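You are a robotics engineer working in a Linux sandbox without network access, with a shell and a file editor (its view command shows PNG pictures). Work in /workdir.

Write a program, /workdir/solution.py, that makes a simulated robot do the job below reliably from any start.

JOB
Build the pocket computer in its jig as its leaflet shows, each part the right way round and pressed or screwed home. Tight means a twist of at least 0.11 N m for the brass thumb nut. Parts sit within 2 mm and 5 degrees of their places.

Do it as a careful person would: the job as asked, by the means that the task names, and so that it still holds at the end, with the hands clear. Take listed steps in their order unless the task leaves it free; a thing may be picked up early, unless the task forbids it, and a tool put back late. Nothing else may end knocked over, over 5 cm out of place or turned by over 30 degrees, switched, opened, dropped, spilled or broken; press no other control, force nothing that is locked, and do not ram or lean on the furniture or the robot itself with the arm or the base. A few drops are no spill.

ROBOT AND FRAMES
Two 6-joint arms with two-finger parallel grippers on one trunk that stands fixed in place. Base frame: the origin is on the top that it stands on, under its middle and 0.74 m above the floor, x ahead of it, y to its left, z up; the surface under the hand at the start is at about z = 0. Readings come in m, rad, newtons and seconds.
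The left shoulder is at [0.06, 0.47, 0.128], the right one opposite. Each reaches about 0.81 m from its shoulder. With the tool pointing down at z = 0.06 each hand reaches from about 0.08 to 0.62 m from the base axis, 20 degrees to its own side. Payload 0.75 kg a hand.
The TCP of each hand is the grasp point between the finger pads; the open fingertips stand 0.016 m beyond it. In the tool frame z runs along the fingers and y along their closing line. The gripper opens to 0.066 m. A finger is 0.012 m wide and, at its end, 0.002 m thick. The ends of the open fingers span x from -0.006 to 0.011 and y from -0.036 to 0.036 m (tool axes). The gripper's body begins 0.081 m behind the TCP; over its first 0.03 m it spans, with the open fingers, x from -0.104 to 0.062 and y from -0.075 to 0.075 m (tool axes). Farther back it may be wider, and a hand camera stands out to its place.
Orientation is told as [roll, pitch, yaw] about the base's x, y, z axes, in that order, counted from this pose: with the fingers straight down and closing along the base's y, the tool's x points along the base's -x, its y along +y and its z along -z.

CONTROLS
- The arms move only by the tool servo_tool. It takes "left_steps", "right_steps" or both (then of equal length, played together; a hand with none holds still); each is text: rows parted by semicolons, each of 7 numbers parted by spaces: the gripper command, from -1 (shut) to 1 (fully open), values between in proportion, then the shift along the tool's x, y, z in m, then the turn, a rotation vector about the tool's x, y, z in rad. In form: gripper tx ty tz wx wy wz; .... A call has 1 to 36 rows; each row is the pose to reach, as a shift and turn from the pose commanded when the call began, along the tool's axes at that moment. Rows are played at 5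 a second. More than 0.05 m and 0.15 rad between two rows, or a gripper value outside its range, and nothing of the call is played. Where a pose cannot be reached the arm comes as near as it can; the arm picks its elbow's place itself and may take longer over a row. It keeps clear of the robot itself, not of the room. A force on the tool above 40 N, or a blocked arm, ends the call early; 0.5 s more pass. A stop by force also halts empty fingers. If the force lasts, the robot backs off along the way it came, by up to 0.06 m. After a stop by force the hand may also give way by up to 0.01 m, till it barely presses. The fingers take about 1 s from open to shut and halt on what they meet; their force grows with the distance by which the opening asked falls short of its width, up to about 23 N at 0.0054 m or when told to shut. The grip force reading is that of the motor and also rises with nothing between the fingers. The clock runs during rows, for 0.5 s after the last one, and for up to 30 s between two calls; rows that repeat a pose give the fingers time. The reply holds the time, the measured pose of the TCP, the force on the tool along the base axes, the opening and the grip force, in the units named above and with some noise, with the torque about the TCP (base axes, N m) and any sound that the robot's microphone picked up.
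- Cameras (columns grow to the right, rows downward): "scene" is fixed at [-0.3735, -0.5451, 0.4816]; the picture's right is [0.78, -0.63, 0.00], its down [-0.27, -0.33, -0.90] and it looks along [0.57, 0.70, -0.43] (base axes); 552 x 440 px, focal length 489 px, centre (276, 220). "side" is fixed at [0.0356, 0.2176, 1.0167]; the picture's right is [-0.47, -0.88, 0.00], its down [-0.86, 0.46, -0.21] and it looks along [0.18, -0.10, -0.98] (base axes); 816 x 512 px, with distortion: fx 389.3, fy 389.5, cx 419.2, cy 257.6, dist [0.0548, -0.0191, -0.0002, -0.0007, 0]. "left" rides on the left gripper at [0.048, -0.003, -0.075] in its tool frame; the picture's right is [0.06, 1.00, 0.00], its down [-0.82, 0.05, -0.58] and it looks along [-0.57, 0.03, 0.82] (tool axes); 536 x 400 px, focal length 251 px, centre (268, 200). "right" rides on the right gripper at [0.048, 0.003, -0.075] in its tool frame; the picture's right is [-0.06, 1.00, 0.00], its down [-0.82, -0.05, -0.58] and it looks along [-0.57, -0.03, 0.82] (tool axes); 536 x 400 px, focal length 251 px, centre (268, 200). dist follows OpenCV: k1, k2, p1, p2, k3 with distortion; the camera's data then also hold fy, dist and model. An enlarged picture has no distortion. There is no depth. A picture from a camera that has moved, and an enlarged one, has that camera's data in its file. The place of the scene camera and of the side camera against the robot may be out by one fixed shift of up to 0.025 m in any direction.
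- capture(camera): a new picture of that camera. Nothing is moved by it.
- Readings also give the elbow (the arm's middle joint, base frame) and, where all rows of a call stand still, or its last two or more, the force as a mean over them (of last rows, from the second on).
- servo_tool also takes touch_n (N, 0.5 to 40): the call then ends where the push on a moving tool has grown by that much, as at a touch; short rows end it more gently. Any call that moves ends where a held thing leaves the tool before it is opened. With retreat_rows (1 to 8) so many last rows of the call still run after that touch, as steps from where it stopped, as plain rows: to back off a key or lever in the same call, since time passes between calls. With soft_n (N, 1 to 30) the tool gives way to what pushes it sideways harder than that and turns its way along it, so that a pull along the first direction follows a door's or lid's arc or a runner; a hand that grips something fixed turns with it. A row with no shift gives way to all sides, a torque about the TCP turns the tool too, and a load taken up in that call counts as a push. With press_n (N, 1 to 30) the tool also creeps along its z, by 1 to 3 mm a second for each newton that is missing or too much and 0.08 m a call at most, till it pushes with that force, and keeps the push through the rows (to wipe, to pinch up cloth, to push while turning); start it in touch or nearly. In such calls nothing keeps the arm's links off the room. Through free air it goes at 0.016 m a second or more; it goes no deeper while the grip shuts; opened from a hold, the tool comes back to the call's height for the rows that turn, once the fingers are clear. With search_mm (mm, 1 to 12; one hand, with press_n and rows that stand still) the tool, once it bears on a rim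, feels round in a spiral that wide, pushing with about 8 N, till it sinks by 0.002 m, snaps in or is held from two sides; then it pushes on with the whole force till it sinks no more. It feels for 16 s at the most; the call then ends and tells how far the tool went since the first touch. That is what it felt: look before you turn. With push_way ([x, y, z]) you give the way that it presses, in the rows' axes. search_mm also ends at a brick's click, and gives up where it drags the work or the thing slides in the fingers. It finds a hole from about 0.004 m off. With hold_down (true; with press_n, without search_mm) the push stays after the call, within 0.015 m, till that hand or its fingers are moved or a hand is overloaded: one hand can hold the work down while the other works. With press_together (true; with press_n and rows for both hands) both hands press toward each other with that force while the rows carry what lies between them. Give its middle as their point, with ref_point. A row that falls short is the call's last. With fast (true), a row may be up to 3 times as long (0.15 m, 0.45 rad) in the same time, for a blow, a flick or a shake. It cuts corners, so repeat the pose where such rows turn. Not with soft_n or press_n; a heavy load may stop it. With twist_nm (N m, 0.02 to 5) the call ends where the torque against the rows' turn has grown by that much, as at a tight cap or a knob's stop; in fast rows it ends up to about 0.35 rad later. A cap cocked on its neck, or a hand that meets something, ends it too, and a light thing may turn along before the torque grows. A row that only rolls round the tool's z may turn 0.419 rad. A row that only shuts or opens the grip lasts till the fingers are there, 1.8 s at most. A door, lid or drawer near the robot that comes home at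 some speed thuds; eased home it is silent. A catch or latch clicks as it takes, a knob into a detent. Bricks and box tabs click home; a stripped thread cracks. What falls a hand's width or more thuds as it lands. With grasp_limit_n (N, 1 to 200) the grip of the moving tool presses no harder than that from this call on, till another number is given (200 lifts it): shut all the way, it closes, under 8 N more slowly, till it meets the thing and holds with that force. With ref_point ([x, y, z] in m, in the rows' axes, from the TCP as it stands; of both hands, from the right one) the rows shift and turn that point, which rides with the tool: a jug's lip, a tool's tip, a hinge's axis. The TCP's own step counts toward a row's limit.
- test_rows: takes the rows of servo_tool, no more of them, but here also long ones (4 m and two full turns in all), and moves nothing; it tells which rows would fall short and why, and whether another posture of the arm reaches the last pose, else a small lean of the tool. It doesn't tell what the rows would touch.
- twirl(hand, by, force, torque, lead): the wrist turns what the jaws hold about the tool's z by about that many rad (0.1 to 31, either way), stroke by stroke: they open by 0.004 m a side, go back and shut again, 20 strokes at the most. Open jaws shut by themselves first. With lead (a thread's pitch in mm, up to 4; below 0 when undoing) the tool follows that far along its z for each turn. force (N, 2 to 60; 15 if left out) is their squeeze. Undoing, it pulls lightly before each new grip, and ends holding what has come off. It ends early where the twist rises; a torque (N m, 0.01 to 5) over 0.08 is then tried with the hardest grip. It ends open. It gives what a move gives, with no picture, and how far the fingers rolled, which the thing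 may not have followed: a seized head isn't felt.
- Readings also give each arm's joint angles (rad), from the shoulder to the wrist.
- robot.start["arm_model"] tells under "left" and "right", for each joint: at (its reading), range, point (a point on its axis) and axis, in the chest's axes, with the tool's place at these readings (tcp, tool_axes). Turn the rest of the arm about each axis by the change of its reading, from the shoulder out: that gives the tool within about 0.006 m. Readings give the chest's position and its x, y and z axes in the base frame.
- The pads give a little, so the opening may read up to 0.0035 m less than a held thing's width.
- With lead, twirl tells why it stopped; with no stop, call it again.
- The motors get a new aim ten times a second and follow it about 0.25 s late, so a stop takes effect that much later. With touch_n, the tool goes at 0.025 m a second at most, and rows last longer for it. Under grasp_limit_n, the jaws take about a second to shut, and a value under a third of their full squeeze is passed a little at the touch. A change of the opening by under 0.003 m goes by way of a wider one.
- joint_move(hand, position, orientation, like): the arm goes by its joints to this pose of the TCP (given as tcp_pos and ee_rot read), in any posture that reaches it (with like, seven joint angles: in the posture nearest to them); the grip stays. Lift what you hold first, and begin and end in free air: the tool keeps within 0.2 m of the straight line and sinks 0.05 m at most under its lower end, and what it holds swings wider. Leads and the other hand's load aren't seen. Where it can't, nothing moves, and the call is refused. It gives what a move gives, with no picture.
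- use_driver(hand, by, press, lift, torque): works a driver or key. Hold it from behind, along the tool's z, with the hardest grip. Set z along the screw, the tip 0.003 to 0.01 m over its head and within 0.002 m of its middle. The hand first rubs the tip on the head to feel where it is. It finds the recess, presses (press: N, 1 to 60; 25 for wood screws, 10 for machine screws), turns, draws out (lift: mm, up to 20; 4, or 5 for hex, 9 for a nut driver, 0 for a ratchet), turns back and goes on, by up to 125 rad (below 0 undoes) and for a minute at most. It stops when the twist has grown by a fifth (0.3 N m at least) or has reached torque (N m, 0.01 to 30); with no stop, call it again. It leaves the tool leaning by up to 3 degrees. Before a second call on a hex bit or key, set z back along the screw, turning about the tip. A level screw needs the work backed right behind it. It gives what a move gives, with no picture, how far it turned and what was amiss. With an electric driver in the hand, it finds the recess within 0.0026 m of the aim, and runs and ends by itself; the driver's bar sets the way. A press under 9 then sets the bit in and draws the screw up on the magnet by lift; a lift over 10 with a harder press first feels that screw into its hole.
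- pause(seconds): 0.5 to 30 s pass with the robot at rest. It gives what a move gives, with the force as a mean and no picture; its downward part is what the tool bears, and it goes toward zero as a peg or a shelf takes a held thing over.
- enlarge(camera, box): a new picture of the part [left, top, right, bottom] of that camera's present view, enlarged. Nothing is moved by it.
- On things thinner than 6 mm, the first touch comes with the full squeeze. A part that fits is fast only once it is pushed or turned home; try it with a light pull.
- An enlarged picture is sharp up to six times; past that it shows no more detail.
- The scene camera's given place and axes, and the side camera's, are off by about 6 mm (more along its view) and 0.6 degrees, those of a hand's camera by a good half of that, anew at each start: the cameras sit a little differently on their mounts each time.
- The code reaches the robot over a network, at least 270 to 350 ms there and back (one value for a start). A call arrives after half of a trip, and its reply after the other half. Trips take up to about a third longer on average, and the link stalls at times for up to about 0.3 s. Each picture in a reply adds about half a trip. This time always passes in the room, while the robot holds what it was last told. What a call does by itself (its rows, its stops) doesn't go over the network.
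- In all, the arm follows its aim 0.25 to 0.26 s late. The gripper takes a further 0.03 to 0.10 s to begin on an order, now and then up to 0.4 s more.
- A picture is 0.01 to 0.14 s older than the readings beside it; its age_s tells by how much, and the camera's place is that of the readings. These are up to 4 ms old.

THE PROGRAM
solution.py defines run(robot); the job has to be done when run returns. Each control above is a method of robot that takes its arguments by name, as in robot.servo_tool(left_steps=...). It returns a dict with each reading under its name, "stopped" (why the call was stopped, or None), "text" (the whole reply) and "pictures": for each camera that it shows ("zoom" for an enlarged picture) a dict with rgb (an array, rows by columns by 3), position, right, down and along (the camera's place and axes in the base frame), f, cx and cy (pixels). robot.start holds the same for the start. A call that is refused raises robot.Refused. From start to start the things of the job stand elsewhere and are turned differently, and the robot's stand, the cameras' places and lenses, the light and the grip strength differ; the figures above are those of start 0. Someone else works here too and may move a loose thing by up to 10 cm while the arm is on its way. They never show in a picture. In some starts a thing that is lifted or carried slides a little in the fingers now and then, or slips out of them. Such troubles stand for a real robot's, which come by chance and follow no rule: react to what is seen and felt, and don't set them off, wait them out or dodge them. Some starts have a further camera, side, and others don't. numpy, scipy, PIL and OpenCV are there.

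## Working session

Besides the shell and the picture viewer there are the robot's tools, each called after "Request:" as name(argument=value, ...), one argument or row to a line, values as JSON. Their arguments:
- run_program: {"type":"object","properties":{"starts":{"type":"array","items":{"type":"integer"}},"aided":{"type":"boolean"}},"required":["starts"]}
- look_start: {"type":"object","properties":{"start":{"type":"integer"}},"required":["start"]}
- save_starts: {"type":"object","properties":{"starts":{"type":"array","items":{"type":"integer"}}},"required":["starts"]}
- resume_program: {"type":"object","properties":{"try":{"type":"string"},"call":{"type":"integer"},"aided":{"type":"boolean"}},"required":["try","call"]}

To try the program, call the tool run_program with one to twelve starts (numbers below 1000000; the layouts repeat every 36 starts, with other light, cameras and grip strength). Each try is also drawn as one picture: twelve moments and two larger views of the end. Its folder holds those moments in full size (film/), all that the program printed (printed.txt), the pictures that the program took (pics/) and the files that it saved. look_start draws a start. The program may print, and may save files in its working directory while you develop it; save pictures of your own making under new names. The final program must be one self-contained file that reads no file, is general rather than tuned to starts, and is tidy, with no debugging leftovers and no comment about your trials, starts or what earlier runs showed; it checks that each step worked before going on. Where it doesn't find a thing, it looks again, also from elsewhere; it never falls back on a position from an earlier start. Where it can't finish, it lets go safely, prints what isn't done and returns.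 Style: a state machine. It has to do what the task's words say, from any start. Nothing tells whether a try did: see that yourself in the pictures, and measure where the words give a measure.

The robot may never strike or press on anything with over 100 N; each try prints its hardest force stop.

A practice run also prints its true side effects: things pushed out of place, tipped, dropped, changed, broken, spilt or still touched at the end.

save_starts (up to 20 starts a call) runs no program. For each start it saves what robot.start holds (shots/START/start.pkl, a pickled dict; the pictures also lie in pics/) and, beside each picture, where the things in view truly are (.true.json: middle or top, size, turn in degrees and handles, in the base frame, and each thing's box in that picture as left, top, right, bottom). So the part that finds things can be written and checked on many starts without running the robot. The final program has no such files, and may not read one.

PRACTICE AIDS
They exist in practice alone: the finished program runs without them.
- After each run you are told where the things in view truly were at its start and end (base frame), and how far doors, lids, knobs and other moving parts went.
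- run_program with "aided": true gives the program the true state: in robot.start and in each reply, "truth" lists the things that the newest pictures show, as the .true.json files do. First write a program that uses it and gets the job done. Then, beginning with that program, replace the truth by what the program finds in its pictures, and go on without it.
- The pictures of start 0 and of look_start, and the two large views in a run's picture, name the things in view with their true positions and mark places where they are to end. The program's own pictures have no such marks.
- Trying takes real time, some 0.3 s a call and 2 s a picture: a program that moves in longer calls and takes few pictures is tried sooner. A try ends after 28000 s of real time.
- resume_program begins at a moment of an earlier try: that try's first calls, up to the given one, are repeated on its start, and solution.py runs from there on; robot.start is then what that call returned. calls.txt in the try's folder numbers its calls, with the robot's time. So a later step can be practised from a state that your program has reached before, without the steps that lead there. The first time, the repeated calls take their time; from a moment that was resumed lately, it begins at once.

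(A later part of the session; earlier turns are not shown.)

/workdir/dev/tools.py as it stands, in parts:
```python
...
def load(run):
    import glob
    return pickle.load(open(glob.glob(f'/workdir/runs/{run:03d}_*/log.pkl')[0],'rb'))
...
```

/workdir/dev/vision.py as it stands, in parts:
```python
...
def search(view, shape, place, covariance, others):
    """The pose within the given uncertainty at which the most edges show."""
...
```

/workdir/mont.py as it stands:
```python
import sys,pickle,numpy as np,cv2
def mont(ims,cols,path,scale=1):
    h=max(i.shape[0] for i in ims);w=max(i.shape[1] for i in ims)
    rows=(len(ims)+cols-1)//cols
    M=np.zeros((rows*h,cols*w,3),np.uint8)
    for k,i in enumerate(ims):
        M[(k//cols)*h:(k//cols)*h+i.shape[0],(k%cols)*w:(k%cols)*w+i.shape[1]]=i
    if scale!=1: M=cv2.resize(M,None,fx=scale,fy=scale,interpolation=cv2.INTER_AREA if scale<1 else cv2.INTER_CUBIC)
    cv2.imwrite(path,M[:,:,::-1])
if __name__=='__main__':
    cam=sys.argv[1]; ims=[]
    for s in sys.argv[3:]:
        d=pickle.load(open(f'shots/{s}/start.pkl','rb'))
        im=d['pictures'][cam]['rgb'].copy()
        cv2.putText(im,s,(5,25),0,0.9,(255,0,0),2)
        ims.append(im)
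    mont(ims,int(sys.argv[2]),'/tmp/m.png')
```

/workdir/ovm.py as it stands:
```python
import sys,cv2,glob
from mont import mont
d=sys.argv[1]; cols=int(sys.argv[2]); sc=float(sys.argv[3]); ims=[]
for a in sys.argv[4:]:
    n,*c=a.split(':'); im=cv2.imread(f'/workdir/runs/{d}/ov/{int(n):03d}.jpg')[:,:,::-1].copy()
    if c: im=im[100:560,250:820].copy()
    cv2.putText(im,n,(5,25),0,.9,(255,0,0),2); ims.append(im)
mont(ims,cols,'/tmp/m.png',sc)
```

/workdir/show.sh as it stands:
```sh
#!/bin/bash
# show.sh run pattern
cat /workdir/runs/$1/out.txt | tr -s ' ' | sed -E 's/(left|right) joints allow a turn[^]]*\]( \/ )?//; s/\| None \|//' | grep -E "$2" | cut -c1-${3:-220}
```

```bash
cd /workdir && python3 - <<'E'
import pickle
L=pickle.load(open('runs/012_start13/log.pkl','rb'))
for i in (376,377,379,421,422,424):
    n,k,r=L[i]; print(i,n,{a:b for a,b in k.items() if 'steps' not in a}); print('\n'.join(l for l in r['text'].split('\n') if not l.startswith(('left','chest')))); 
print(L[0][2]['arm_model']['right']['range'])
E
./show.sh 012_start13 '^#(87|92|95|125|130|133|139|166|171|174|200|205|208|245|248|296|299|338|341|463|468|471|513|516) (held|misfit)' 200
```

```text
376 servo_tool {'tag': None}
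time_s: 633.1
right_tcp_pos: [0.2397, 0.0677, 0.0531]
right_ee_rot: [0.035, 0.056, -1.541]
right_force: [5.1, 15.3, 0.2]
right_mean force: [4.77, 13.79, 0.05]
right_moment: [-0.08, 0.03, -0.02]
right_grip_width: 0.0136
right_grasp_force: 33.2
right_joint angles: [1.253, 0.801, 0.0, 0.909, -0.014, 1.367, 2.796]
right_elbow: [0.1401, -0.2259, 0.2939]
right joints allow a turn about the tool's z of: [0.175, -5.76]
377 twirl {'hand': 'right', 'by': 12, 'force': 15, 'torque': 0.15, 'lead': 1.0, 'tag': None}
time_s: 675.1
right_tcp_pos: [0.2391, 0.0671, 0.0486]
right_ee_rot: [0.002, 0.068, -1.813]
right_force: [-1.3, -0.7, 0.1]
right_moment: [0.04, -0.16, 0.01]
right_grip_width: 0.0139
right_grasp_force: 12.6
right_joint angles: [1.248, 0.796, 0.0, 0.934, 0.003, 1.342, 3.06]
right_elbow: [0.1411, -0.2271, 0.2951]
fingers rolled: 0.052
strokes: 3
stopped: the arm has no room for the strokes
379 twirl {'hand': 'right', 'by': 12, 'force': 15, 'torque': 0.15, 'lead': 1.0, 'tag': None}
time_s: 697.6
right_tcp_pos: [0.2396, 0.0691, 0.0481]
right_ee_rot: [-0.009, 0.086, -1.817]
right_force: [2.1, 6.0, -1.2]
right_mean force: [2.01, 5.92, -1.1]
right_moment: [-0.01, -0.12, 0.13]
right_grip_width: 0.0146
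right_grasp_force: 17.2
right_joint angles: [1.243, 0.792, 0.0, 0.941, 0.017, 1.323, 3.056]
right_elbow: [0.1423, -0.2282, 0.296]
fingers rolled: 0.017
strokes: 1
stopped: the grip shut on nothing
421 servo_tool {'tag': None}
time_s: 787.0
right_tcp_pos: [0.2394, -0.0406, 0.0535]
right_ee_rot: [0.046, 0.051, -1.536]
right_force: [-0.6, -1.8, -3.0]
right_mean force: [-0.07, -0.24, -2.05]
right_moment: [0.19, 0.0, 0.01]
right_grip_width: 0.0127
right_grasp_force: 33.2
right_joint angles: [1.183, 0.428, 0.0, 1.566, -0.023, 1.082, 2.73]
right_elbow: [0.1282, -0.304, 0.3761]
right joints allow a turn about the tool's z of: [0.349, -5.76]
422 twirl {'hand': 'right', 'by': 12, 'force': 15, 'torque': 0.15, 'lead': 1.0, 'tag': None}
time_s: 848.9
right_tcp_pos: [0.2437, -0.0373, 0.044]
right_ee_rot: [-0.005, 0.059, -1.901]
right_force: [0.5, -1.9, 0.0]
right_mean force: [-0.28, -1.34, 0.24]
right_moment: [-0.03, -0.03, 0.15]
right_grip_width: 0.0657
right_grasp_force: 0.0
right_joint angles: [1.166, 0.461, 0.0, 1.548, 0.01, 1.073, 3.06]
right_elbow: [0.1341, -0.299, 0.37]
fingers rolled: 0.035
strokes: 2
424 twirl {'hand': 'right', 'by': 12, 'force': 15, 'torque': 0.15, 'lead': 1.0, 'tag': None}
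time_s: 926.9
right_tcp_pos: [0.248, -0.0356, 0.0417]
right_ee_rot: [-0.028, 0.059, -1.927]
right_force: [-0.2, -3.0, 1.4]
right_mean force: [-1.28, -2.6, 1.96]
right_moment: [-0.05, 0.09, 0.1]
right_grip_width: 0.0657
right_grasp_force: 0.0
right_joint angles: [1.148, 0.473, 0.0, 1.534, 0.037, 1.077, 3.058]
right_elbow: [0.1381, -0.297, 0.3681]
fingers rolled: 0.017
strokes: 2
[[-3.05433, 3.05433], [-1.81514, 1.22173], [0.0, 0.0], [0.03491, 3.10669], [-3.05433, 3.05433], [-1.8326, 2.19911], [-3.05433, 3.05433]]
#87 held main board 0.82 [s0.97 n495 l0.69 v0.86 f1.0] [-0.01 0.02 0.07 0.08 0.16 0.03] o022
#87 misfit [-0.14 0.05 -0.1 0.09 -0.37 0.04] 49.00 
#92 held main board 0.81 [s0.96 n485 l0.69 v0.86 f1.0] [-0.03 -0. 0.06 -0.05 0.32 -0.02] o024
#92 misfit [-0.2 0.09 -0.14 -0.01 -0.37 0.03] 49.00 
#95 held main board 0.82 [s0.96 n497 l0.70 v0.86 f1.0] [-0.01 -0. 0.01 0.02 0.04 -0. ] o026
#95 misfit [-0.73 0.21 2.64 -0.02 -0.09 -0.07] 49.00 
#125 held processor module 0.62 [s0.90 n107 l0.66 v0.99 f0.0] [ 0.01 -0.03 0.04 0.3 0.05 -0.17] o043
#125 misfit [ 0.05 0.01 0.35 0.15 -0.36 0. ] 42.80 
#130 held processor module 0.60 [s0.86 n108 l0.65 v0.99 f0.0] [-0.02 0.07 0.13 0.76 0.29 0.02] o045
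#130 misfit [ 0.05 0.11 0.23 1.25 -0.72 0.16] 42.80 
#133 held processor module 0.61 [s0.92 n119 l0.64 v0.99 f0.0] [-0.04 -0.05 0. -0.34 0.42 0.09] o047
#133 misfit [ 0.12 -0.41 2.9 0.87 -0.25 0.27] 42.80 
#166 held copper heat sink 0.50 [s0.61 n234 l0.42 v1.00 f1.0] [ 0.04 -0.05 0.07 -0.18 -0.38 -0.03] o066
#166 misfit [ 0.48 -0.46 -1.53 -0.32 -0.6 0.4 ] 27.30 
#171 held copper heat sink 0.52 [s0.66 n244 l0.41 v1.00 f1.0] [ 0.02 -0.05 0.02 -0.36 -0.12 -0.09] o068
#171 misfit [ 0.77 -0.49 -3.02 -0.67 -0.7 0.42] 27.30 
#174 held copper heat sink 0.52 [s0.64 n221 l0.42 v1.00 f1.0] [-0.04 0.03 0.1 0.16 -0.04 0.04] o070
#174 misfit [-0.25 -0.05 0.91 -0.23 -0.11 0.41] 27.30 
#200 held round speaker 0.81 [s0.84 n64 l0.77 v0.99 f1.0] [0.03 0.08 0.18 0.56 0.03 0. ] o083
#200 misfit [-0.19 0.77 -0.11 0.57 -0.08 0.13] 26.40 
#205 held round speaker 0.79 [s0.81 n62 l0.77 v0.99 f1.0] [0.03 0.04 0.18 0.19 0.06 0. ] o085
#205 misfit [-0.29 0.99 -0.29 1.07 0.03 0.23] 26.40 
#208 held round speaker 0.75 [s0.73 n55 l0.76 v1.00 f1.0] [ 0.09 -0.13 0.2 -0.32 -0.52 -0.02] o087
#208 misfit [-1.24 2.05 2.63 0.92 -0.53 0.25] 26.40 
#245 held lithium cell 0.58 [s0.58 n81 l0.58 v1.00 f1.0] [-0.43 -0.53 0.16 -2.66 0.22 0.3 ] o104
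#245 misfit [ 0.29 0.03 -0.05 1.36 -1.08 0.86] 16.70 
#248 held lithium cell 0.66 [s0.76 n90 l0.58 v1.00 f1.0] [-0.53 0.72 -0.1 3.99 1.22 -0.22] o106
#248 misfit [-0.19 0.65 0.38 5.47 0.04 0.77] 16.70 
#296 held lithium cell 0.37 [s0.35 n62 l0.39 v0.93 f1.0] [-0.57 -0.2 0.4 -0.94 0.57 0.81] o132
#296 misfit [-0.65 0.93 -1.08 7.15 1.62 -3.63] 17.00 
#299 held lithium cell 0.41 [s0.41 n76 l0.40 v0.96 f1.0] [-0.9 1.25 0.6 7.73 1.18 0.47] o134
#299 misfit [-0.28 0.6 2.33 7.07 1.76 -3.73] 17.00 
#338 held middle frame 0.72 [s0.85 n392 l0.60 v0.31 f1.0] [ 0.03 0.03 0.04 0.08 -0.11 0. ] o150
#338 misfit [-0.24 0.72 -0.05 -0.36 0.01 0.3 ] 15.20 
#341 held middle frame 0.71 [s0.83 n475 l0.61 v0.32 f1.0] [ 0.09 0.01 -0.01 0.04 0.09 0. ] o152
#341 misfit [ 1.09 1.26 3.7 -0.11 -0.39 0.22] 15.20 
#463 held screen unit 0.85 [s0.85 n356 l0.85 v0.56 f1.0] [-0.18 -0.06 0.15 -0.26 0.18 -0.01] o227
#463 misfit [-1.12 1.79 3. 0.05 0.42 0.27] 54.60 
#468 held screen unit 0.85 [s0.89 n390 l0.81 v0.56 f1.0] [ 0.14 0.35 -0.07 0.27 -0.45 -0.11] o229
#468 misfit [-0.93 2.72 1.87 0.16 -0.13 0.3 ] 54.60 
#471 held screen unit 0.87 [s0.94 n394 l0.80 v0.56 f1.0] [ 0.11 -0.17 0.27 0.61 0.18 0.18] o231
#471 misfit [ 0.33 4.16 5.27 0.93 -0.28 0.64] 54.60 
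#513 held keyboard unit 0.83 [s0.84 n1014 l0.82 v0.51 f1.0] [-0.01 0.01 0. -0.03 0.09 0.02] o253
#513 misfit [ 1.29 -0.35 0.8 0.31 -0.18 -0.11] 54.60 
#516 held keyboard unit 0.84 [s0.86 n1022 l0.82 v0.51 f1.0] [-0. -0. -0.01 0.01 0.02 -0.01] o255
#516 misfit [ 0.92 -0.04 4.34 0.45 0.11 -0.13] 54.60 
```

```bash
cd /workdir && ./show.sh 012_start2 'lower|press (8|13|19)|heard|pull|seated|twirl|SETB|Error|File|plan' 330 | sed -E 's/ M \[[^]]*\]//' | cut -c1-200; python3 ovm.py 012_start13 3 0.55 168 171 175 201 203 205
```

```text
#51 plan right 0 0.00 
#53 SETBACK the main board is not where it was 
#56 plan left 10 1.63 
#87 lower [-0.62 -1.65 6.02 -0.91 0.34 -0.18] F [ 0.6 -0.82 3.25] w 49.10   
#88 lower [-0.55 -1.29 0.74 -0.91 0.4 0.18] F [-1.88 4.17 2.45] w 49.10   
#89 lower [-0.62 -1.28 0.04 -0.52 0.63 0.22] F [-4.85 11.99 6.9 ] w 49.10   
#91 press 8 [-0.85 -1.18 0.03 -0.73 0.18 0.19] F [-6.02 13.17 12.17] w 49.10   
#92 press 13 [-0.98 -1.07 -0.04 -1.01 0.29 0.23] F [-1.02 3.69 17.91] w 49.10   
#93 press 19 [-0.78 -0.89 -0.74 -1.4 0.07 0.31] F [-4.72 14.37 22. ] w 49.40   
#97 pull [-0.39 -1.03 3.09 -0.45 -0.47 0.38] F [ 4.62 -12.61 -3.07] w 49.40   
#105 seated 0.97 [s0.87 n361 l0.00 v0.00 f0.0] [0.51 0.22 0.41 0.35 0.08 0.4 ] o029
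#105 plan right 0 0.00 
#122 lower [ 0.1 0.26 4.92 0.39 -0.49 -0. ] F [0.29 0.17 2.46] w 42.90   
#123 lower [ 0.58 -0.18 1.87 0.22 -0.78 0.05] F [-0.28 -1.02 2.81] w 42.90   
#124 lower [-0.18 -0.2 0.93 -0.19 -0.38 -0.06] F [-1.6 -2.14 4.23] w 42.90   
#125 lower [ 0.02 -0.14 -0.09 -0.01 -0.6 0.1 ] F [-1.71 -3.49 4.68] w 42.90  heard: snap 
#126 lower [ 0.02 -0.14 -0.19 -0.01 -0.6 0.1 ] F [-3.82 -7.28 4.98] w 42.90   
#128 press 8 [ 0.1 -0.22 -0.17 0.89 -0.46 0.06] F [ 2.24 6.51 14.24] w 42.90   
#129 press 13 [ 0.1 -0.22 -0.17 0.89 -0.46 0.06] F [-1.24 -1.67 16.53] w 42.90   
#130 press 19 [ 0.13 -0.23 -0.16 0.89 -0.57 0.06] F [-0.91 -0.79 20.02] w 42.90   
#133 relax [-0.11 -0.75 0.2 1.73 -0.7 0.13] F [ 4.8 10.43 2.75] w 42.90  heard: pop 
#134 pull [-0.53 -0.22 1.27 1.84 -0.64 0.14] F [ 0.19 -0.2 -3.96] w 42.90  heard: snap 
#142 seated 0.88 [s0.85 n86 l0.00 v0.00 f0.0] [ 0.49 -0.12 -0.24 -0.11 0.25 0. ] o046
#142 plan right 0 0.00 
#160 lower [ 0.75 0.56 0.54 0.08 0.46 -0. ] F [0.78 0.42 2.35] w 27.30   
#161 lower [ 0.66 0.86 -2.36 0.08 0.34 -0.07] F [-1.05 -4.09 4.35] w 27.30  heard: snap 
#162 lower [ 0.66 0.93 -2.35 -0.03 0.33 -0.18] F [-3.63 -9.44 5.99] w 27.30   
#164 press 8 [ 0.31 0.73 -2.58 -0.1 0.04 -0.28] F [ 0.8 2.57 10.55] w 27.30   
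#165 press 13 [ 0.32 0.77 -2.6 0.01 0.04 -0.28] F [-1.96 -4.08 13.94] w 27.30   
#166 press 19 [ 0.42 0.76 -2.7 0.01 0.04 -0.17] F [-1.55 -3.21 19.91] w 27.30   
#170 pull [ 0.64 0.17 -1.73 -0.05 -0.26 -0.14] F [ 1.15 2.35 -4.95] w 27.30   
#178 seated 0.93 [s0.68 n136 l0.00 v0.00 f0.0] [-0.15 0.19 -1.5 0.06 -0.53 -0.12] o065
#178 plan right 0 0.00 
#196 lower [ 0.91 -0.33 1.42 -0.12 -0.53 0.14] F [-0.92 -0.61 2.74] w 26.50   
#197 lower [ 0.61 -0.38 0.55 -0.23 -0.59 -0.03] F [-3.74 -7.45 5.98] w 26.50   
#198 lower [ 0.61 -0.38 0.55 -0.23 -0.59 -0.03] F [-4.23 -7.6 5.74] w 26.50   
#200 press 8 [ 0.17 -0.15 0.47 0.2 0.02 0.13] F [-2.41 -4.9 9.42] w 26.50   
#201 press 13 [ 0.18 -0.15 0.37 0.2 0.02 0.13] F [ 0.5 0.78 14.6 ] w 26.50   
#202 press 19 [ 0.18 -0.25 0.17 0.2 0.02 0.25] F [-1.21 -1.15 22.03] w 26.50   
#206 pull [-0.36 -0.38 2.16 1.06 0.47 0.34] F [ 0.62 1.67 -4.45] w 26.50   
#214 seated 0.81 [s0.95 n39 l0.00 v0.00 f0.0] [ 0.35 -0.34 0.02 0.23 -0.1 0.08] o083
#214 plan left 0 0.00 
#241 lower [-1.89 0.53 11.59 -0.1 0.73 0.42] F [-1.48 5.42 0.83] w 17.00   
#242 lower [-1.41 -0.73 7.51 -0.49 0.72 0.04] F [-1.21 4.21 1.44] w 17.00   
#243 lower [-1.28 0.59 6.21 -0.49 0.72 0.16] F [-1.81 4.84 5.1 ] w 17.00   
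#244 lower [-1.09 1.23 5.2 -0.37 0.78 0.15] F [-2.77 9.88 6.03] w 17.00   
#245 lower [-1.17 1.12 1.45 -0.49 0.32 0.18] F [ 1.36 -3.33 5.88] w 17.00   
#246 lower [-1.11 1.04 0.93 -0.43 0.44 0.29] F [-1.68 7.4 6.29] w 17.00  heard: snap 
#248 press 8 [-1.18 0.48 0.22 -5.92 0.47 0.31] F [-0.92 5.9 9.05] w 17.00   
#249 press 13 [-1.16 0.47 -0.16 -6.26 0.47 0.31] F [-1.24 3.24 14.11] w 17.00   
#250 press 19 [-1.16 0.7 -0.55 -6.49 0.53 0.37] F [-0.9 2.66 20.11] w 17.00   
#254 pull [-1.23 -1.06 -1.32 -6.88 0.72 0.47] F [-0.05 -1.38 -7.28] w 17.00   
#262 seated 0.76 [s0.87 n30 l0.00 v0.00 f0.0] [-0.29 -0.1 0.08 0.01 -0.04 0.31] o109
#262 plan left 0 0.00 
#289 lower [-3. 0.29 7.47 0.3 1.07 -0.19] F [ 5.53 -13.21 3.32] w 17.00   
#290 lower [-2.42 0.63 7.15 0.4 0.84 -0.19] F [-1.22 3.9 8.12] w 17.00   
#292 press 8 [-2.85 1.37 3.64 8.22 1.68 -1.13] F [-2.64 2.43 8.2 ] w 17.00  heard: snap 
#293 press 13 [-2.75 1.4 2.17 9.39 1.88 -1.74] F [-0.62 -3.97 16.49] w 17.00   
#294 press 19 [-2.44 1.3 0.29 11.01 2.03 -2.56] F [-1.15 -4.32 21.52] w 17.00   
#298 pull [-2.71 0.28 -0.17 13.36 2.3 -3.3 ] F [ 5.91 -16.62 -4.29] w 17.00   
#306 seated 0.84 [s0.79 n24 l0.00 v0.00 f0.0] [-0.12 0.17 0.13 -0.05 -0.02 -0.43] o135
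#306 plan left 0 0.00 
 File "solution.py", line 23, in run
 File "/workdir/dev/handling.py", line 107, in bring
 File "/workdir/dev/bench.py", line 96, in travel
```

View /tmp/m.png

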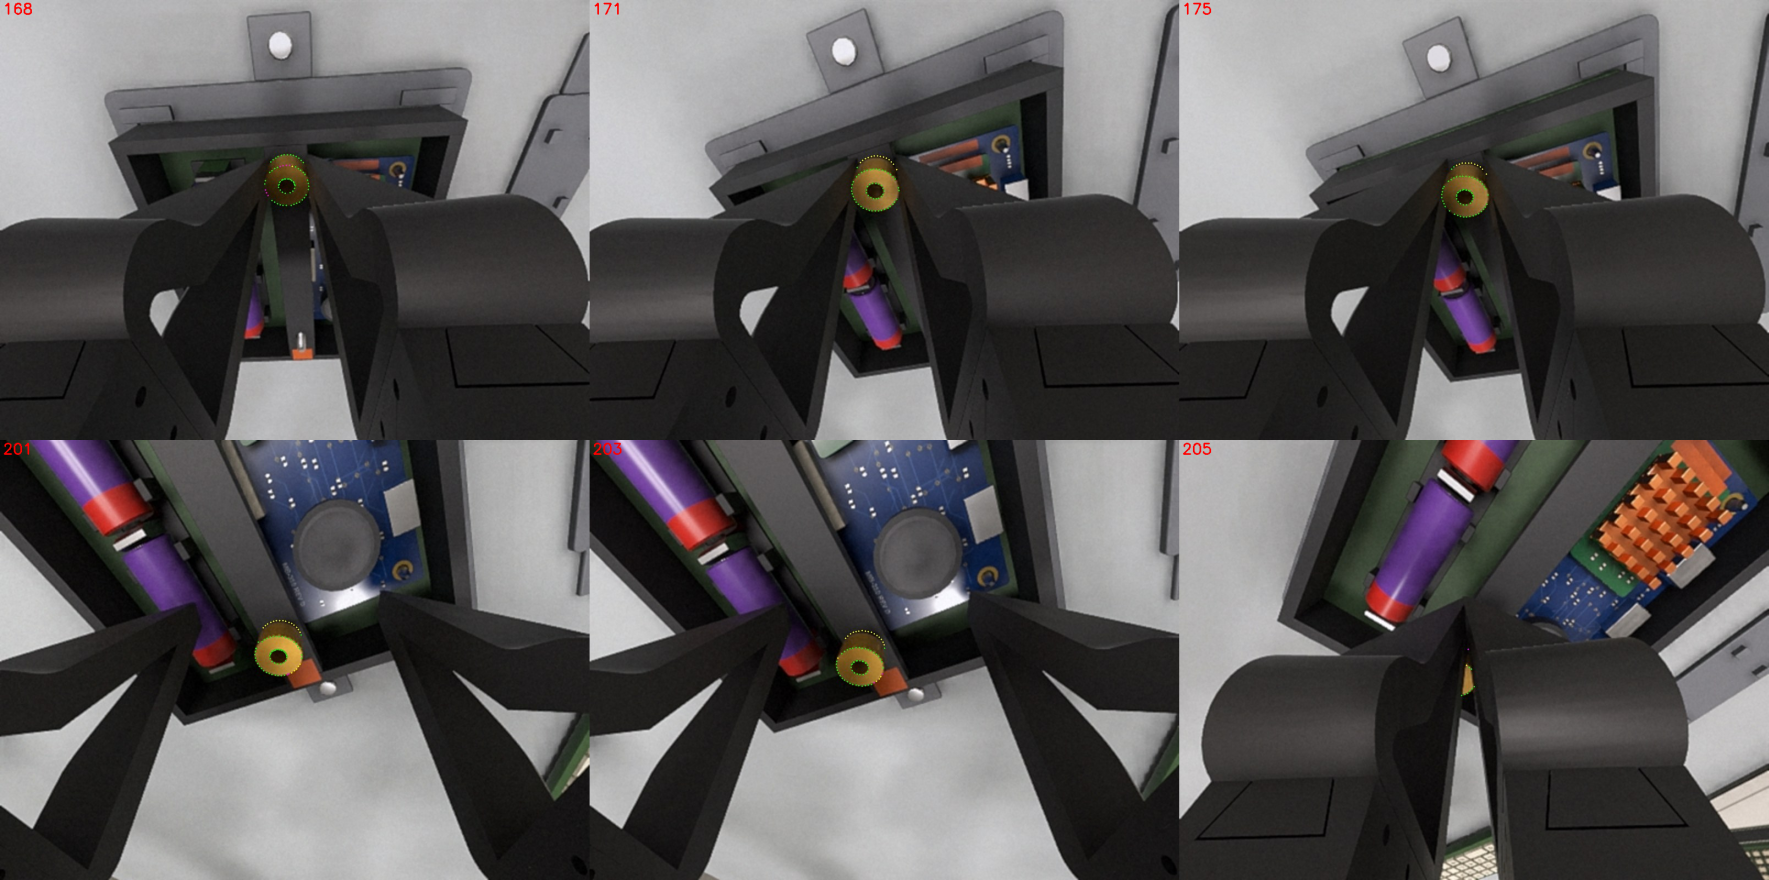

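```bash
cd /workdir && ls runs/012_start13/film; tail -12 runs/012_start2/out.txt | cut -c1-200; python3 ovm.py 012_start13 3 0.55 223 227 233 251 253 257
```

```text
00_0s.png
01_39s.png
02_68s.png
03_134s.png
04_168s.png
05_238s.png
06_298s.png
07_414s.png
08_512s.png
09_770s.png
10_998s.png
11_1153s.png
#317 held middle frame 0.90 [s0.92 n494 l0.89 v0.35 f1.0] [-0.19 -0.24  0.03  0.    0.12 -0.07]  o140
#318 Traceback (most recent call last):
  File "solution.py", line 23, in run
    B.bring(p,a); say(a,'hover')
    ~~~~~~~^^^^^
  File "/workdir/dev/handling.py", line 107, in bring
    self.travel(arm, arm.reach(self.over_seat(part, CARRY_HEIGHT - part.seat[2, 3])), load)
    ~~~~~~~~~~~^^^^^^^^^^^^^^^^^^^^^^^^^^^^^^^^^^^^^^^^^^^^^^^^^^^^^^^^^^^^^^^^^^^^^^^^^^^^
  File "/workdir/dev/bench.py", line 96, in travel
    raise Setback(f"the {arm.hand} arm was stopped on its way")
bench.Setback: the left arm was stopped on its way
 
```

View /tmp/m.png

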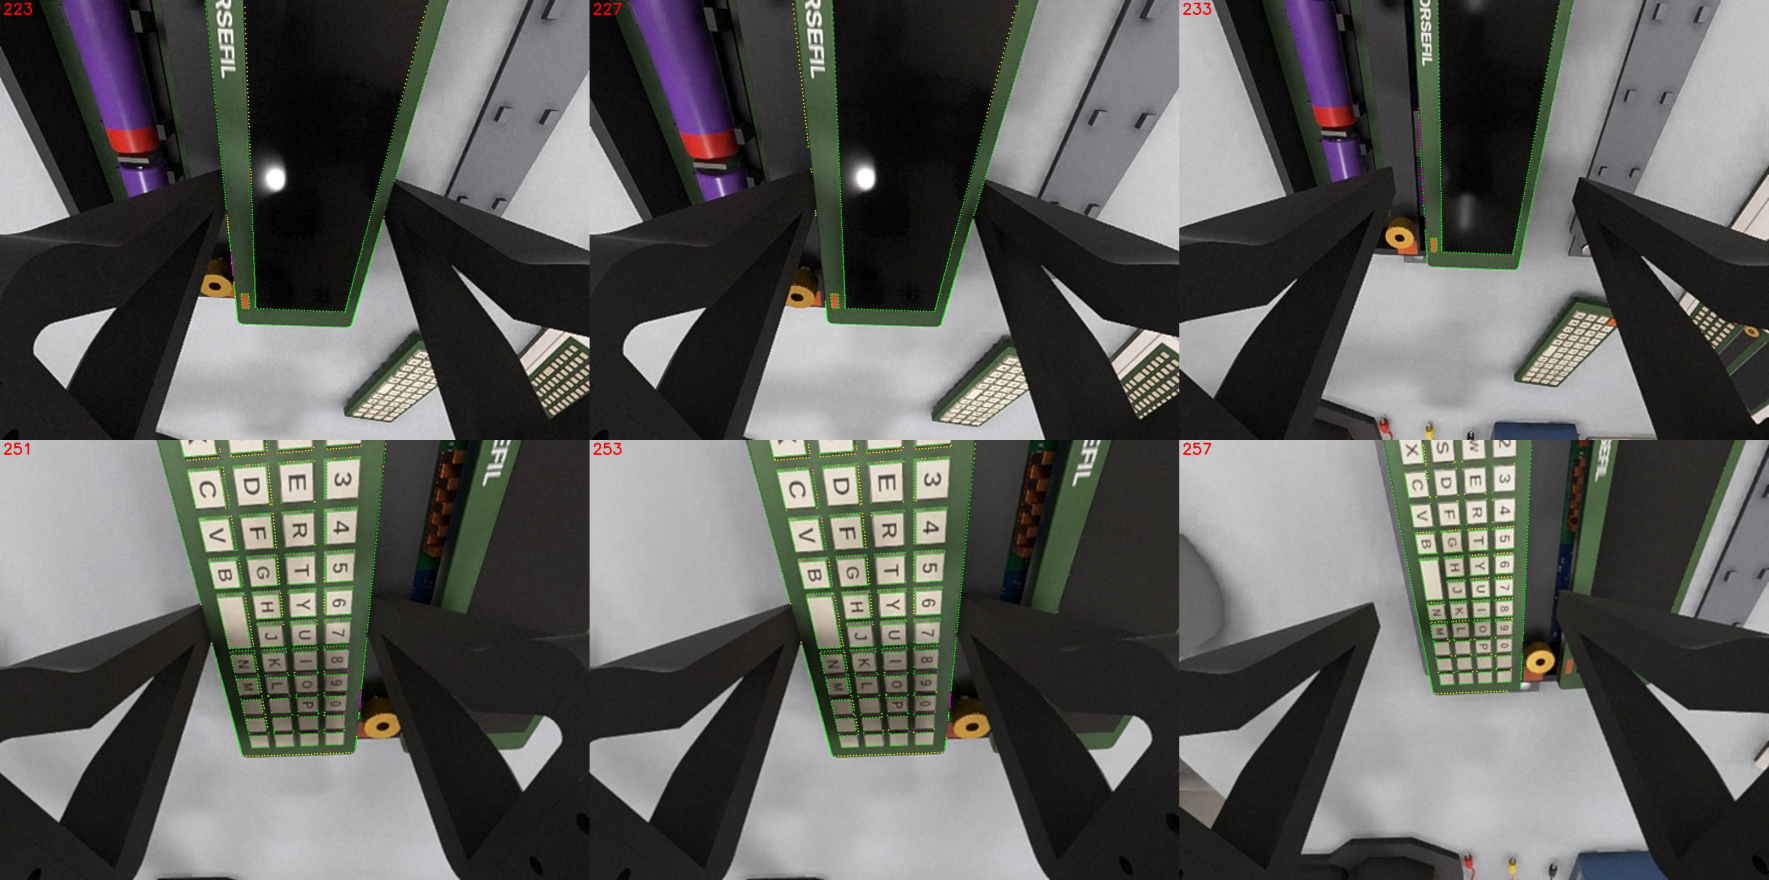

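View /workdir/runs/012_start13/film.png

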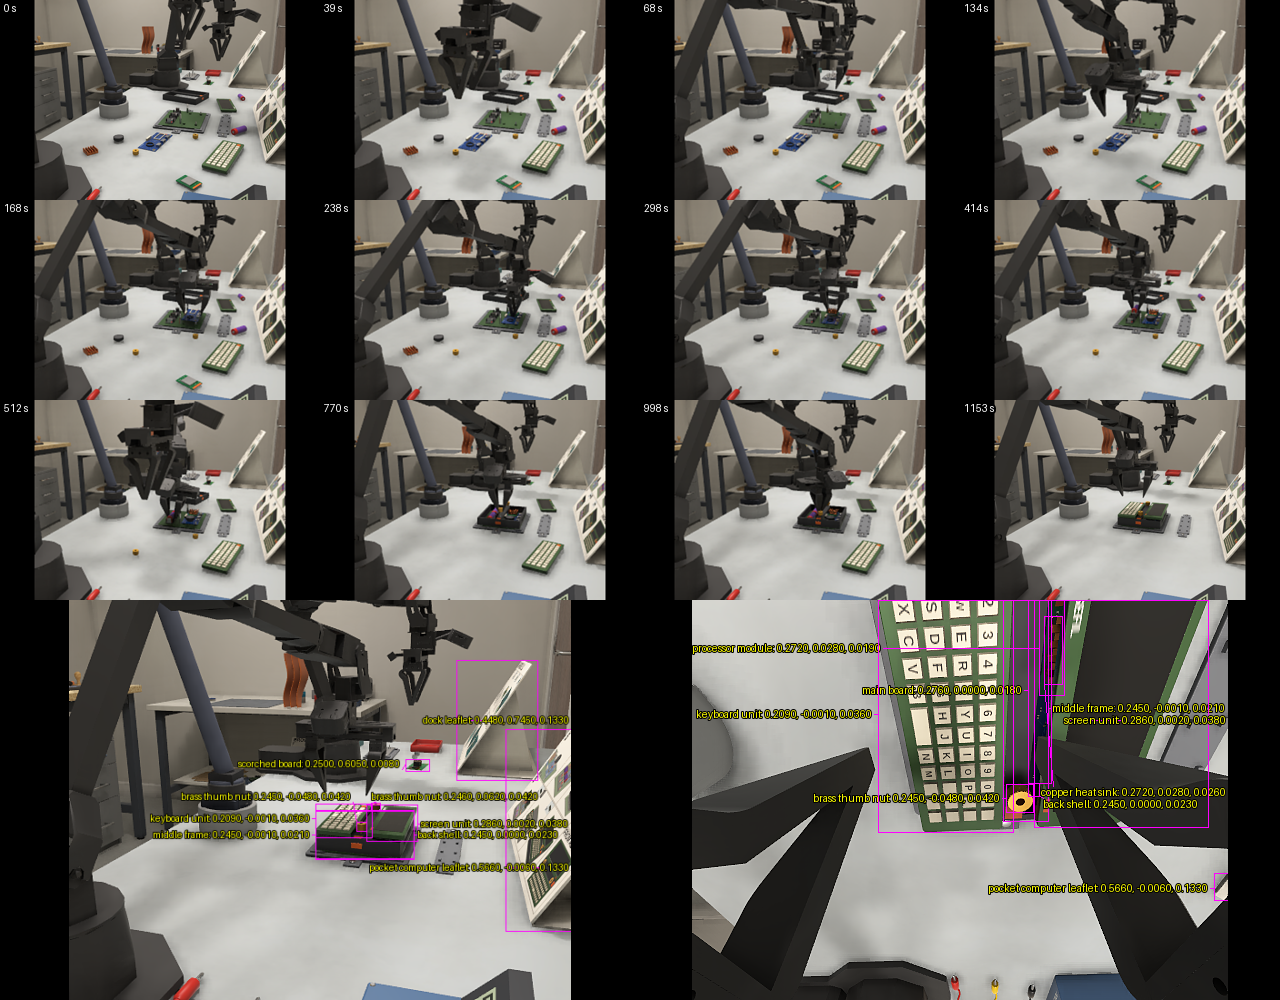

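```bash
cd /workdir && ./show.sh 012_start13 '^#4[3-9][0-9] (jig|misfit)|^#5[0-9][0-9] (jig|misfit)' 120; python3 - <<'E'
import json,glob
S={}
for f in glob.glob('shots/1/pics/*.true.json'):
    for t in json.load(open(f))['things']: S[t['name']]=t
for k,t in S.items(): print(k,{a:b for a,b in t.items() if a not in('name','box')})
E
python3 ovm.py 012_start13 3 0.55 214 216 226 240 242 252
```

```text
#447 jig 0.84 182 [-0.44 -0.02 0.41 -0.31 -0.16 -0.24] o214
#447 misfit [-0.67 2.3 36.87 -0.1 -0. 0.11] 54.60 
#449 jig 0.69 180 [-0.34 0.23 -0.16 -0.36 -0.02 -0. ] o216
#449 misfit [-2.39 1.58 8.49 0.34 0.14 0.12] 54.60 
#451 jig 0.68 177 [ 0.04 0.46 -0.04 -0.25 -0.22 0.2 ] o218
#451 misfit [ 0.5 1.33 8.44 0.36 -0.44 -0.67] 54.60 
#453 jig 0.68 184 [-0.08 -0.06 -0. -0.17 -0.25 0.21] o220
#453 misfit [-0.86 0.56 9.01 0.18 0.28 -0.43] 54.60 
#455 jig 0.66 182 [-0. -0.18 0.03 -0.06 -0.13 0.07] o222
#455 misfit [ 1.18 0.54 8.4 0.09 -0.15 -0.39] 54.60 
#457 jig 0.69 182 [-0.05 0.01 0.04 -0.01 -0.1 0.1 ] o224
#457 misfit [-0.68 0.39 9.04 0.04 0.54 -0.39] 54.60 
#459 jig 0.65 176 [ 0.14 -0.02 0.13 -0. 0.06 -0.07] o226
#459 misfit [ 0.99 0.89 8.24 0.3 0.4 -0.12] 54.60 
#463 jig 0.66 172 [ 0.1 0.29 -0.29 0.16 0.2 -0.22] o228
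#463 misfit [-1.12 1.79 3. 0.05 0.42 0.27] 54.60 
#468 jig 0.70 170 [ 0.13 0.22 -0.2 0.41 0.28 -0.31] o230
#468 misfit [-0.93 2.72 1.87 0.16 -0.13 0.3 ] 54.60 
#471 jig 0.68 185 [ 0.29 -0.23 0.18 0.05 0.19 -0.18] o232
#471 misfit [ 0.33 4.16 5.27 0.93 -0.28 0.64] 54.60 
#496 jig 0.24 131 [ 0.79 2.41 5.74 0.61 -0.06 -0.11] o242
#496 misfit [ 1.51 -1.63 38.01 -0.27 -0.44 -0.1 ] 54.60 
#498 jig 0.23 108 [-0.08 -0.21 -0.15 -0. 0.05 -0.06] o244
#498 misfit [ 2.2 -1.05 11.07 0.1 0.02 0.21] 54.60 
#500 jig 0.25 104 [-0.06 -0.22 -0.13 -0.01 0.05 -0.08] o246
#500 misfit [ 0.59 0.6 8.67 0.47 0.3 -0.04] 54.60 
#502 jig 0.23 99 [-0.05 -0.04 -0.07 -0. 0.03 -0.04] o248
#502 misfit [0.37 0.57 7.27 0.41 0.2 0.17] 54.60 
#504 jig 0.26 101 [-0.01 -0.3 -0.12 -0. 0.01 -0.03] o250
#504 misfit [-0.45 0.25 7.42 0.47 0.51 0.17] 54.60 
#508 jig 0.27 90 [-0.02 -0.05 -0.03 0. 0.01 -0.02] o252
#508 misfit [ 1.61 -0.21 1.2 0.26 -0.27 -0.14] 54.60 
#513 jig 0.25 89 [ 0.01 -0.3 -0.1 -0. 0.01 -0.03] o254
#513 misfit [ 1.29 -0.35 0.8 0.31 -0.18 -0.11] 54.60 
#516 jig 0.23 95 [ 0.01 0.25 0.09 0. 0.01 -0.05] o256
#516 misfit [ 0.92 -0.04 4.34 0.45 0.11 -0.13] 54.60 
main board {'centre': [0.186, -0.184, 0.005], 'size': [0.112, 0.05, 0.009], 'yaw': -106.0, 'tilt': 0, 'foot_top_z': [0.0, 0.009]}
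round speaker {'centre': [-0.007, -0.1, 0.006], 'size': [0.028, 0.028, 0.012], 'yaw': 32.0, 'tilt': 0, 'foot_top_z': [0.0, 0.013]}
middle frame {'centre': [0.207, 0.267, 0.012], 'size': [0.15, 0.128, 0.023], 'yaw': -87.0, 'tilt': 0, 'foot_top_z': [0.0, 0.023]}
processor module {'centre': [-0.004, -0.191, 0.004], 'size': [0.044, 0.03, 0.008], 'yaw': 65.0, 'tilt': 0, 'foot_top_z': [0.0, 0.008]}
copper heat sink {'centre': [0.272, -0.199, 0.005], 'size': [0.028, 0.028, 0.01], 'yaw': -78.0, 'tilt': 0, 'foot_top_z': [0.0, 0.01]}
lithium cell {'centre': [0.034, 0.116, 0.009], 'size': [0.05, 0.018, 0.018], 'yaw': -16.0, 'tilt': 0, 'foot_top_z': [0.0, 0.018]}
brass thumb nut {'centre': [0.255, -0.143, 0.006], 'size': [0.015, 0.015, 0.011], 'yaw': 117.0, 'tilt': 0, 'foot_top_z': [0.0, 0.011]}
screen unit {'centre': [0.373, 0.201, 0.006], 'size': [0.15, 0.056, 0.012], 'yaw': -90.0, 'tilt': 0, 'foot_top_z': [0.0, 0.012]}
keyboard unit {'centre': [0.268, -0.347, 0.006], 'size': [0.15, 0.056, 0.013], 'yaw': -166.0, 'tilt': 0, 'foot_top_z': [0.0, 0.013]}
back shell {'centre': [0.245, 0.0, 0.023], 'size': [0.15, 0.128, 0.036], 'yaw': -90.0, 'tilt': 0, 'foot_top_z': [0.005, 0.041]}
pocket computer leaflet {'centre': [0.567, -0.011, 0.133], 'size': [0.42, 0.193, 0.265], 'yaw': -88.0, 'tilt': 0, 'foot_top_z': [0.0, 0.265]}
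red banana plug {'centre': [0.175, -0.438, 0.006], 'size': [0.011, 0.011, 0.046], 'yaw': -1.0, 'tilt': 90, 'foot_top_z': [0.0, 0.011]}
yellow banana plug {'centre': [0.241, -0.458, 0.006], 'size': [0.011, 0.011, 0.046], 'yaw': -1.0, 'tilt': 90, 'foot_top_z': [0.0, 0.011]}
black banana plug {'centre': [0.305, -0.483, 0.006], 'size': [0.011, 0.011, 0.046], 'yaw': -1.0, 'tilt': 90, 'foot_top_z': [0.0, 0.011]}
```

View /tmp/m.png

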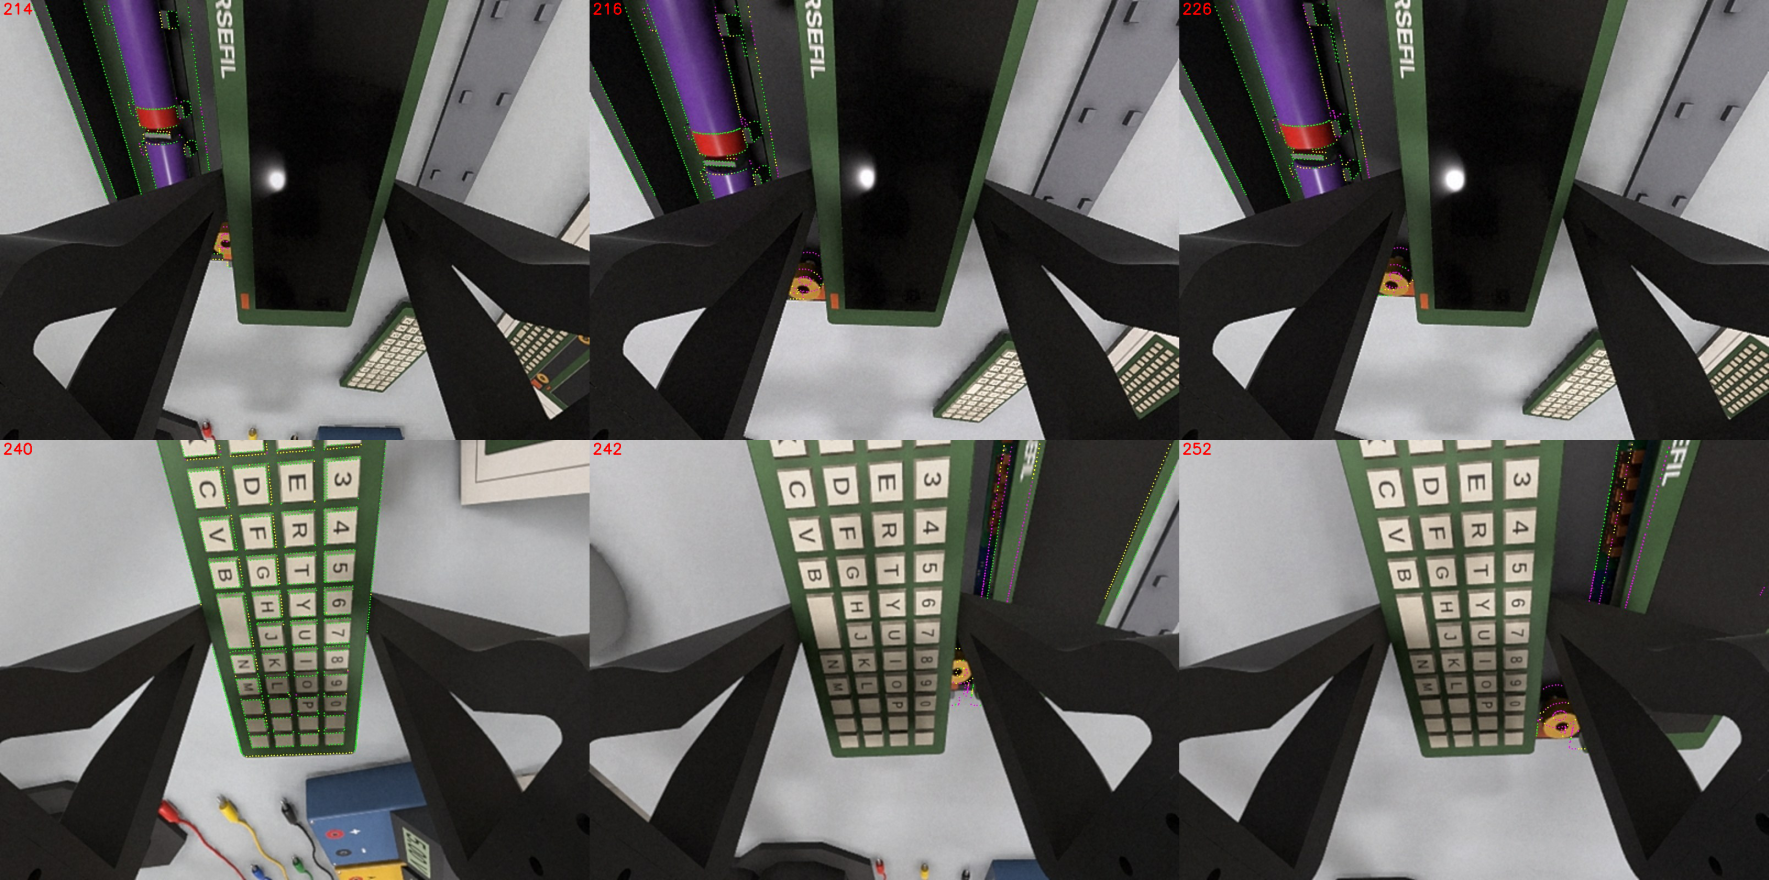

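```bash
cd /workdir && python3 - <<'E'
import pickle,glob,collections
L=pickle.load(open('runs/012_start2/log.pkl','rb'))
for i in (316,318):
    n,k,r=L[i]; print(i,n,len(k.get('left_steps','').split(';'))); print('\n'.join(l for l in r['text'].split('\n') if not l.startswith(('right','chest')))); print(r.keys(), r['stopped'])
print(L[317][2].keys(), L[317][2]['text'])
for f in glob.glob('runs/01[02]*/log.pkl'):
    L=pickle.load(open(f,'rb')); print(f,[(i,n,r.get('heard')) for i,(n,k,r) in enumerate(L) if 'heard' in r.get('text','')])
E
tail -5 runs/012_start2/calls.txt; ./show.sh 012_start2 '^#5[3-6] ' 200; ls -la --time-style=full-iso runs/012_start2/out.txt runs/012_start13/out.txt runs/012_start13/ck | awk '{print $7,$9}' | cut -c1-8,19- | sort | tr '\n' ' '
```

```text
316 servo_tool 7
time_s: 557.4
left_tcp_pos: [0.1198, 0.2676, 0.0962]
left_ee_rot: [-0.026, -0.017, 1.527]
left_force: [0.3, 2.1, -0.4]
left_moment: [0.01, 0.03, -0.06]
left_grip_width: 0.0154
left_grasp_force: 24.8
left_joint angles: [1.311, -0.38, 0.0, 2.41, -0.033, 1.121, 2.854]
left_elbow: [0.046, 0.524, 0.4289]
left joints allow a turn about the tool's z of: [5.76, -0.175]
dict_keys(['stopped', 'text', 'time_s', 'left_tcp_pos', 'left_ee_rot', 'left_force', 'left_moment', 'left_grip_width', 'left_grasp_force', 'left_joint angles', 'left_elbow', 'right_tcp_pos', 'right_ee_rot', 'right_force', 'right_moment', 'right_grip_width', 'right_grasp_force', 'right_joint angles', 'right_elbow', "left joints allow a turn about the tool's z of", 'chest position', 'chest axes', 'pictures']) None
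318 servo_tool 30
time_s: 564.4
left_tcp_pos: [0.2465, -0.0003, 0.0917]
left_ee_rot: [0.016, 0.014, -1.569]
left_force: [4.0, -9.9, 0.6]
left_moment: [0.02, 0.1, -0.07]
left_grip_width: 0.0
left_grasp_force: 19.7
left_joint angles: [1.201, 0.572, 0.0, 1.187, -0.021, 1.389, -0.365]
left_elbow: [0.1368, 0.2721, 0.3481]
left joints allow a turn about the tool's z of: [2.618, -3.316]
stopped in row 28 (left hand): the held thing left the tool; the commanded pose is now the measured one
dict_keys(['stopped', 'text', 'time_s', 'left_tcp_pos', 'left_ee_rot', 'left_force', 'left_moment', 'left_grip_width', 'left_grasp_force', 'left_joint angles', 'left_elbow', 'right_tcp_pos', 'right_ee_rot', 'right_force', 'right_moment', 'right_grip_width', 'right_grasp_force', 'right_joint angles', 'right_elbow', "left joints allow a turn about the tool's z of", 'chest position', 'chest axes', 'stopped in row 28 (left hand)', 'pictures']) stopped in row 28 (left hand): the held thing left the tool; the commanded pose is now the measured one
dict_keys(['stopped', 'text', 'taken', 'pictures']) taken
runs/010_start13/log.pkl [(109, 'servo_tool', 'snap'), (144, 'servo_tool', 'pop'), (202, 'servo_tool', 'snap')]
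runs/012_start2/log.pkl [(125, 'servo_tool', 'snap'), (133, 'servo_tool', 'pop'), (134, 'servo_tool', 'snap'), (161, 'servo_tool', 'snap'), (246, 'servo_tool', 'snap'), (292, 'servo_tool', 'snap')]
runs/012_start13/log.pkl [(123, 'servo_tool', 'snap'), (167, 'servo_tool', 'snap, pop'), (242, 'servo_tool', 'snap'), (293, 'servo_tool', 'snap')]
runs/010_start1/log.pkl [(138, 'servo_tool', 'snap'), (204, 'servo_tool', 'snap')]
314 553.4 s capture
315 555.1 s servo_tool
316 557.4 s servo_tool
317 557.7 s capture
318 564.4 s servo_tool
#53 follow main board 0.08 [s0.02 n304 l0.35 v0.97 f1.0] [-0.02 4.69 0.35 0. -0.01 0.81] o001
#53 SETBACK the main board is not where it was 
#56 True 
#56 plan left 10 1.63 
      15:13:14 52.pkl 15:14:22 81.pkl 15:14:36 87.pkl 15:15:10 102.pkl 15:15:47 121.pkl 15:15:58 125.pkl 15:16:36 140.pkl 15:17:26 161.pkl 15:17:41 166.pkl 15:18:18 181.pkl 15:18:47 196.pkl 15:18:58 200.pkl 15:19:37 215.pkl 15:20:09 234.pkl 15:20:24 240.pkl 15:21:01 255.pkl 15:22:01 285.pkl 15:22:16 291.pkl 15:22:52 306.pkl 15:23:23 323.pkl 15:23:39 runs/012_start2/out.txt 15:23:50 333.pkl 15:24:26 348.pkl 15:25:06 370.pkl 15:25:18 375.pkl 15:27:41 386.pkl 15:28:41 415.pkl 15:28:57 420.pkl 15:32:59 431.pkl 15:34:01 459.pkl 15:34:13 463.pkl 15:34:54 478.pkl 15:35:49 504.pkl 15:36:02 . 15:36:02 508.pkl 15:36:49 runs/012_start13/out.txt 15:37:31 .. 
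```

```bash
cd /workdir && python3 - <<'E'
import re,numpy as np
np.set_printoptions(precision=2,suppress=True,linewidth=200)
for run in ('012_start13','012_start2'):
    cum=None; out=[]
    for l in open(f'runs/{run}/out.txt'):
        w=l.split()
        if len(w)>1 and w[1]=='plan':
            if out: print(hand,'first',out[0],'hover',out[min(2,len(out)-1)],'end',out[-1])
            cum=np.zeros(6); out=[]; hand=w[2]
        if len(w)>1 and w[1]=='jig' and float(w[2])>.6:
            cum=cum+np.array(re.search(r'\[(.*)\]',l).group(1).split(),float); out.append(cum)
    print()
E
```

```text
right first [ 0.7   0.01 -0.1   0.46  0.26  0.09] hover [ 1.03 -0.15 -0.3   0.42  0.36  0.1 ] end [ 0.98 -0.37  0.06  0.5   0.46  0.25]
right first [-0.3   0.42  0.04 -0.04  0.03  0.08] hover [-0.28  0.56  0.07 -0.13 -0.11  0.14] end [-0.45  0.67 -0.42 -0.08 -0.19  0.21]
right first [ 0.53 -0.01 -0.28  0.1   0.09  0.3 ] hover [ 0.47  0.16 -0.21  0.15  0.12  0.42] end [ 1.   -0.43 -0.16  0.77  0.53  0.24]
right first [ 0.27  0.18 -0.15  0.28  0.22  0.11] hover [ 0.64  0.05 -0.29  0.39  0.31  0.3 ] end [ 0.23 -0.17 -0.58  0.24  0.29  0.28]
right first [-0.24 -0.57  0.64  0.   -0.07  0.18] hover [-0.75 -0.41  0.43  0.05 -0.37  0.35] end [-1.2  -0.95  0.3   0.32 -0.24  0.05]
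left first [-1.79  0.24 -1.15  0.34 -0.19  0.14] hover [-2.12  0.72 -0.56 -0.13 -0.24  0.1 ] end [-2.45  1.56 -0.34 -0.54 -0.31  0.11]
left first [-1.11  0.25 -0.58 -0.08 -0.19 -0.09] hover [-1.25  0.75 -0.49  0.06 -0.41  0.03] end [-1.25  0.75 -0.49  0.06 -0.41  0.03]
right first [ 0.59  0.19 -0.38  0.08  0.29  0.12] hover [ 0.98  0.15 -0.22  0.14  0.31  0.15] end [ 1.73 -0.67 -0.3   0.56  0.24 -0.33]
right first [ 1.48 -0.64 -0.01  0.24  0.04  0.01] hover [ 1.47 -0.96 -0.15  0.25  0.16  0.01] end [ 0.85  0.2   0.06  0.4   0.3  -0.32]
left first [-0.44 -0.02  0.41 -0.31 -0.16 -0.24] hover [-0.74  0.67  0.21 -0.92 -0.4  -0.04] end [-0.21  0.7   0.1  -0.54 -0.15 -0.44]

left first [0.86 0.88 0.55 0.08 0.36 0.09] hover [1.17 1.27 0.48 0.   0.53 0.12] end [ 1.78  1.5   0.35 -0.14  0.54  0.09]
right first [ 0.97  0.85  0.3   0.29  0.66 -0.11] hover [ 1.18  0.92  0.02 -0.    0.44 -0.13] end [ 1.02  1.13  0.24 -0.31  0.35 -0.16]
right first [ 0.49  0.26  0.07  0.45  0.18 -0.13] hover [ 0.61  0.4   0.1   0.54  0.08 -0.05] end [ 0.59  0.3   0.17  0.48  0.03 -0.03]
right first [ 0.55  1.   -0.22  0.25  0.38  0.08] hover [ 0.94  1.3  -0.25  0.17  0.51 -0.07] end [ 1.07  1.22 -0.07  0.29  0.4  -0.29]
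left first [ 0.42  0.01 -0.41  0.16  0.37  0.03] hover [ 0.15  0.05 -0.45  0.27  0.49 -0.06] end [-0.15  0.49 -0.51  0.38  0.57 -0.05]
left first [ 0.36  0.19 -1.05  0.49  0.25 -0.02] hover [ 0.64  0.7  -0.95  0.53  0.33  0.03] end [ 1.14  1.97 -0.13  0.04  0.55 -0.23]
```

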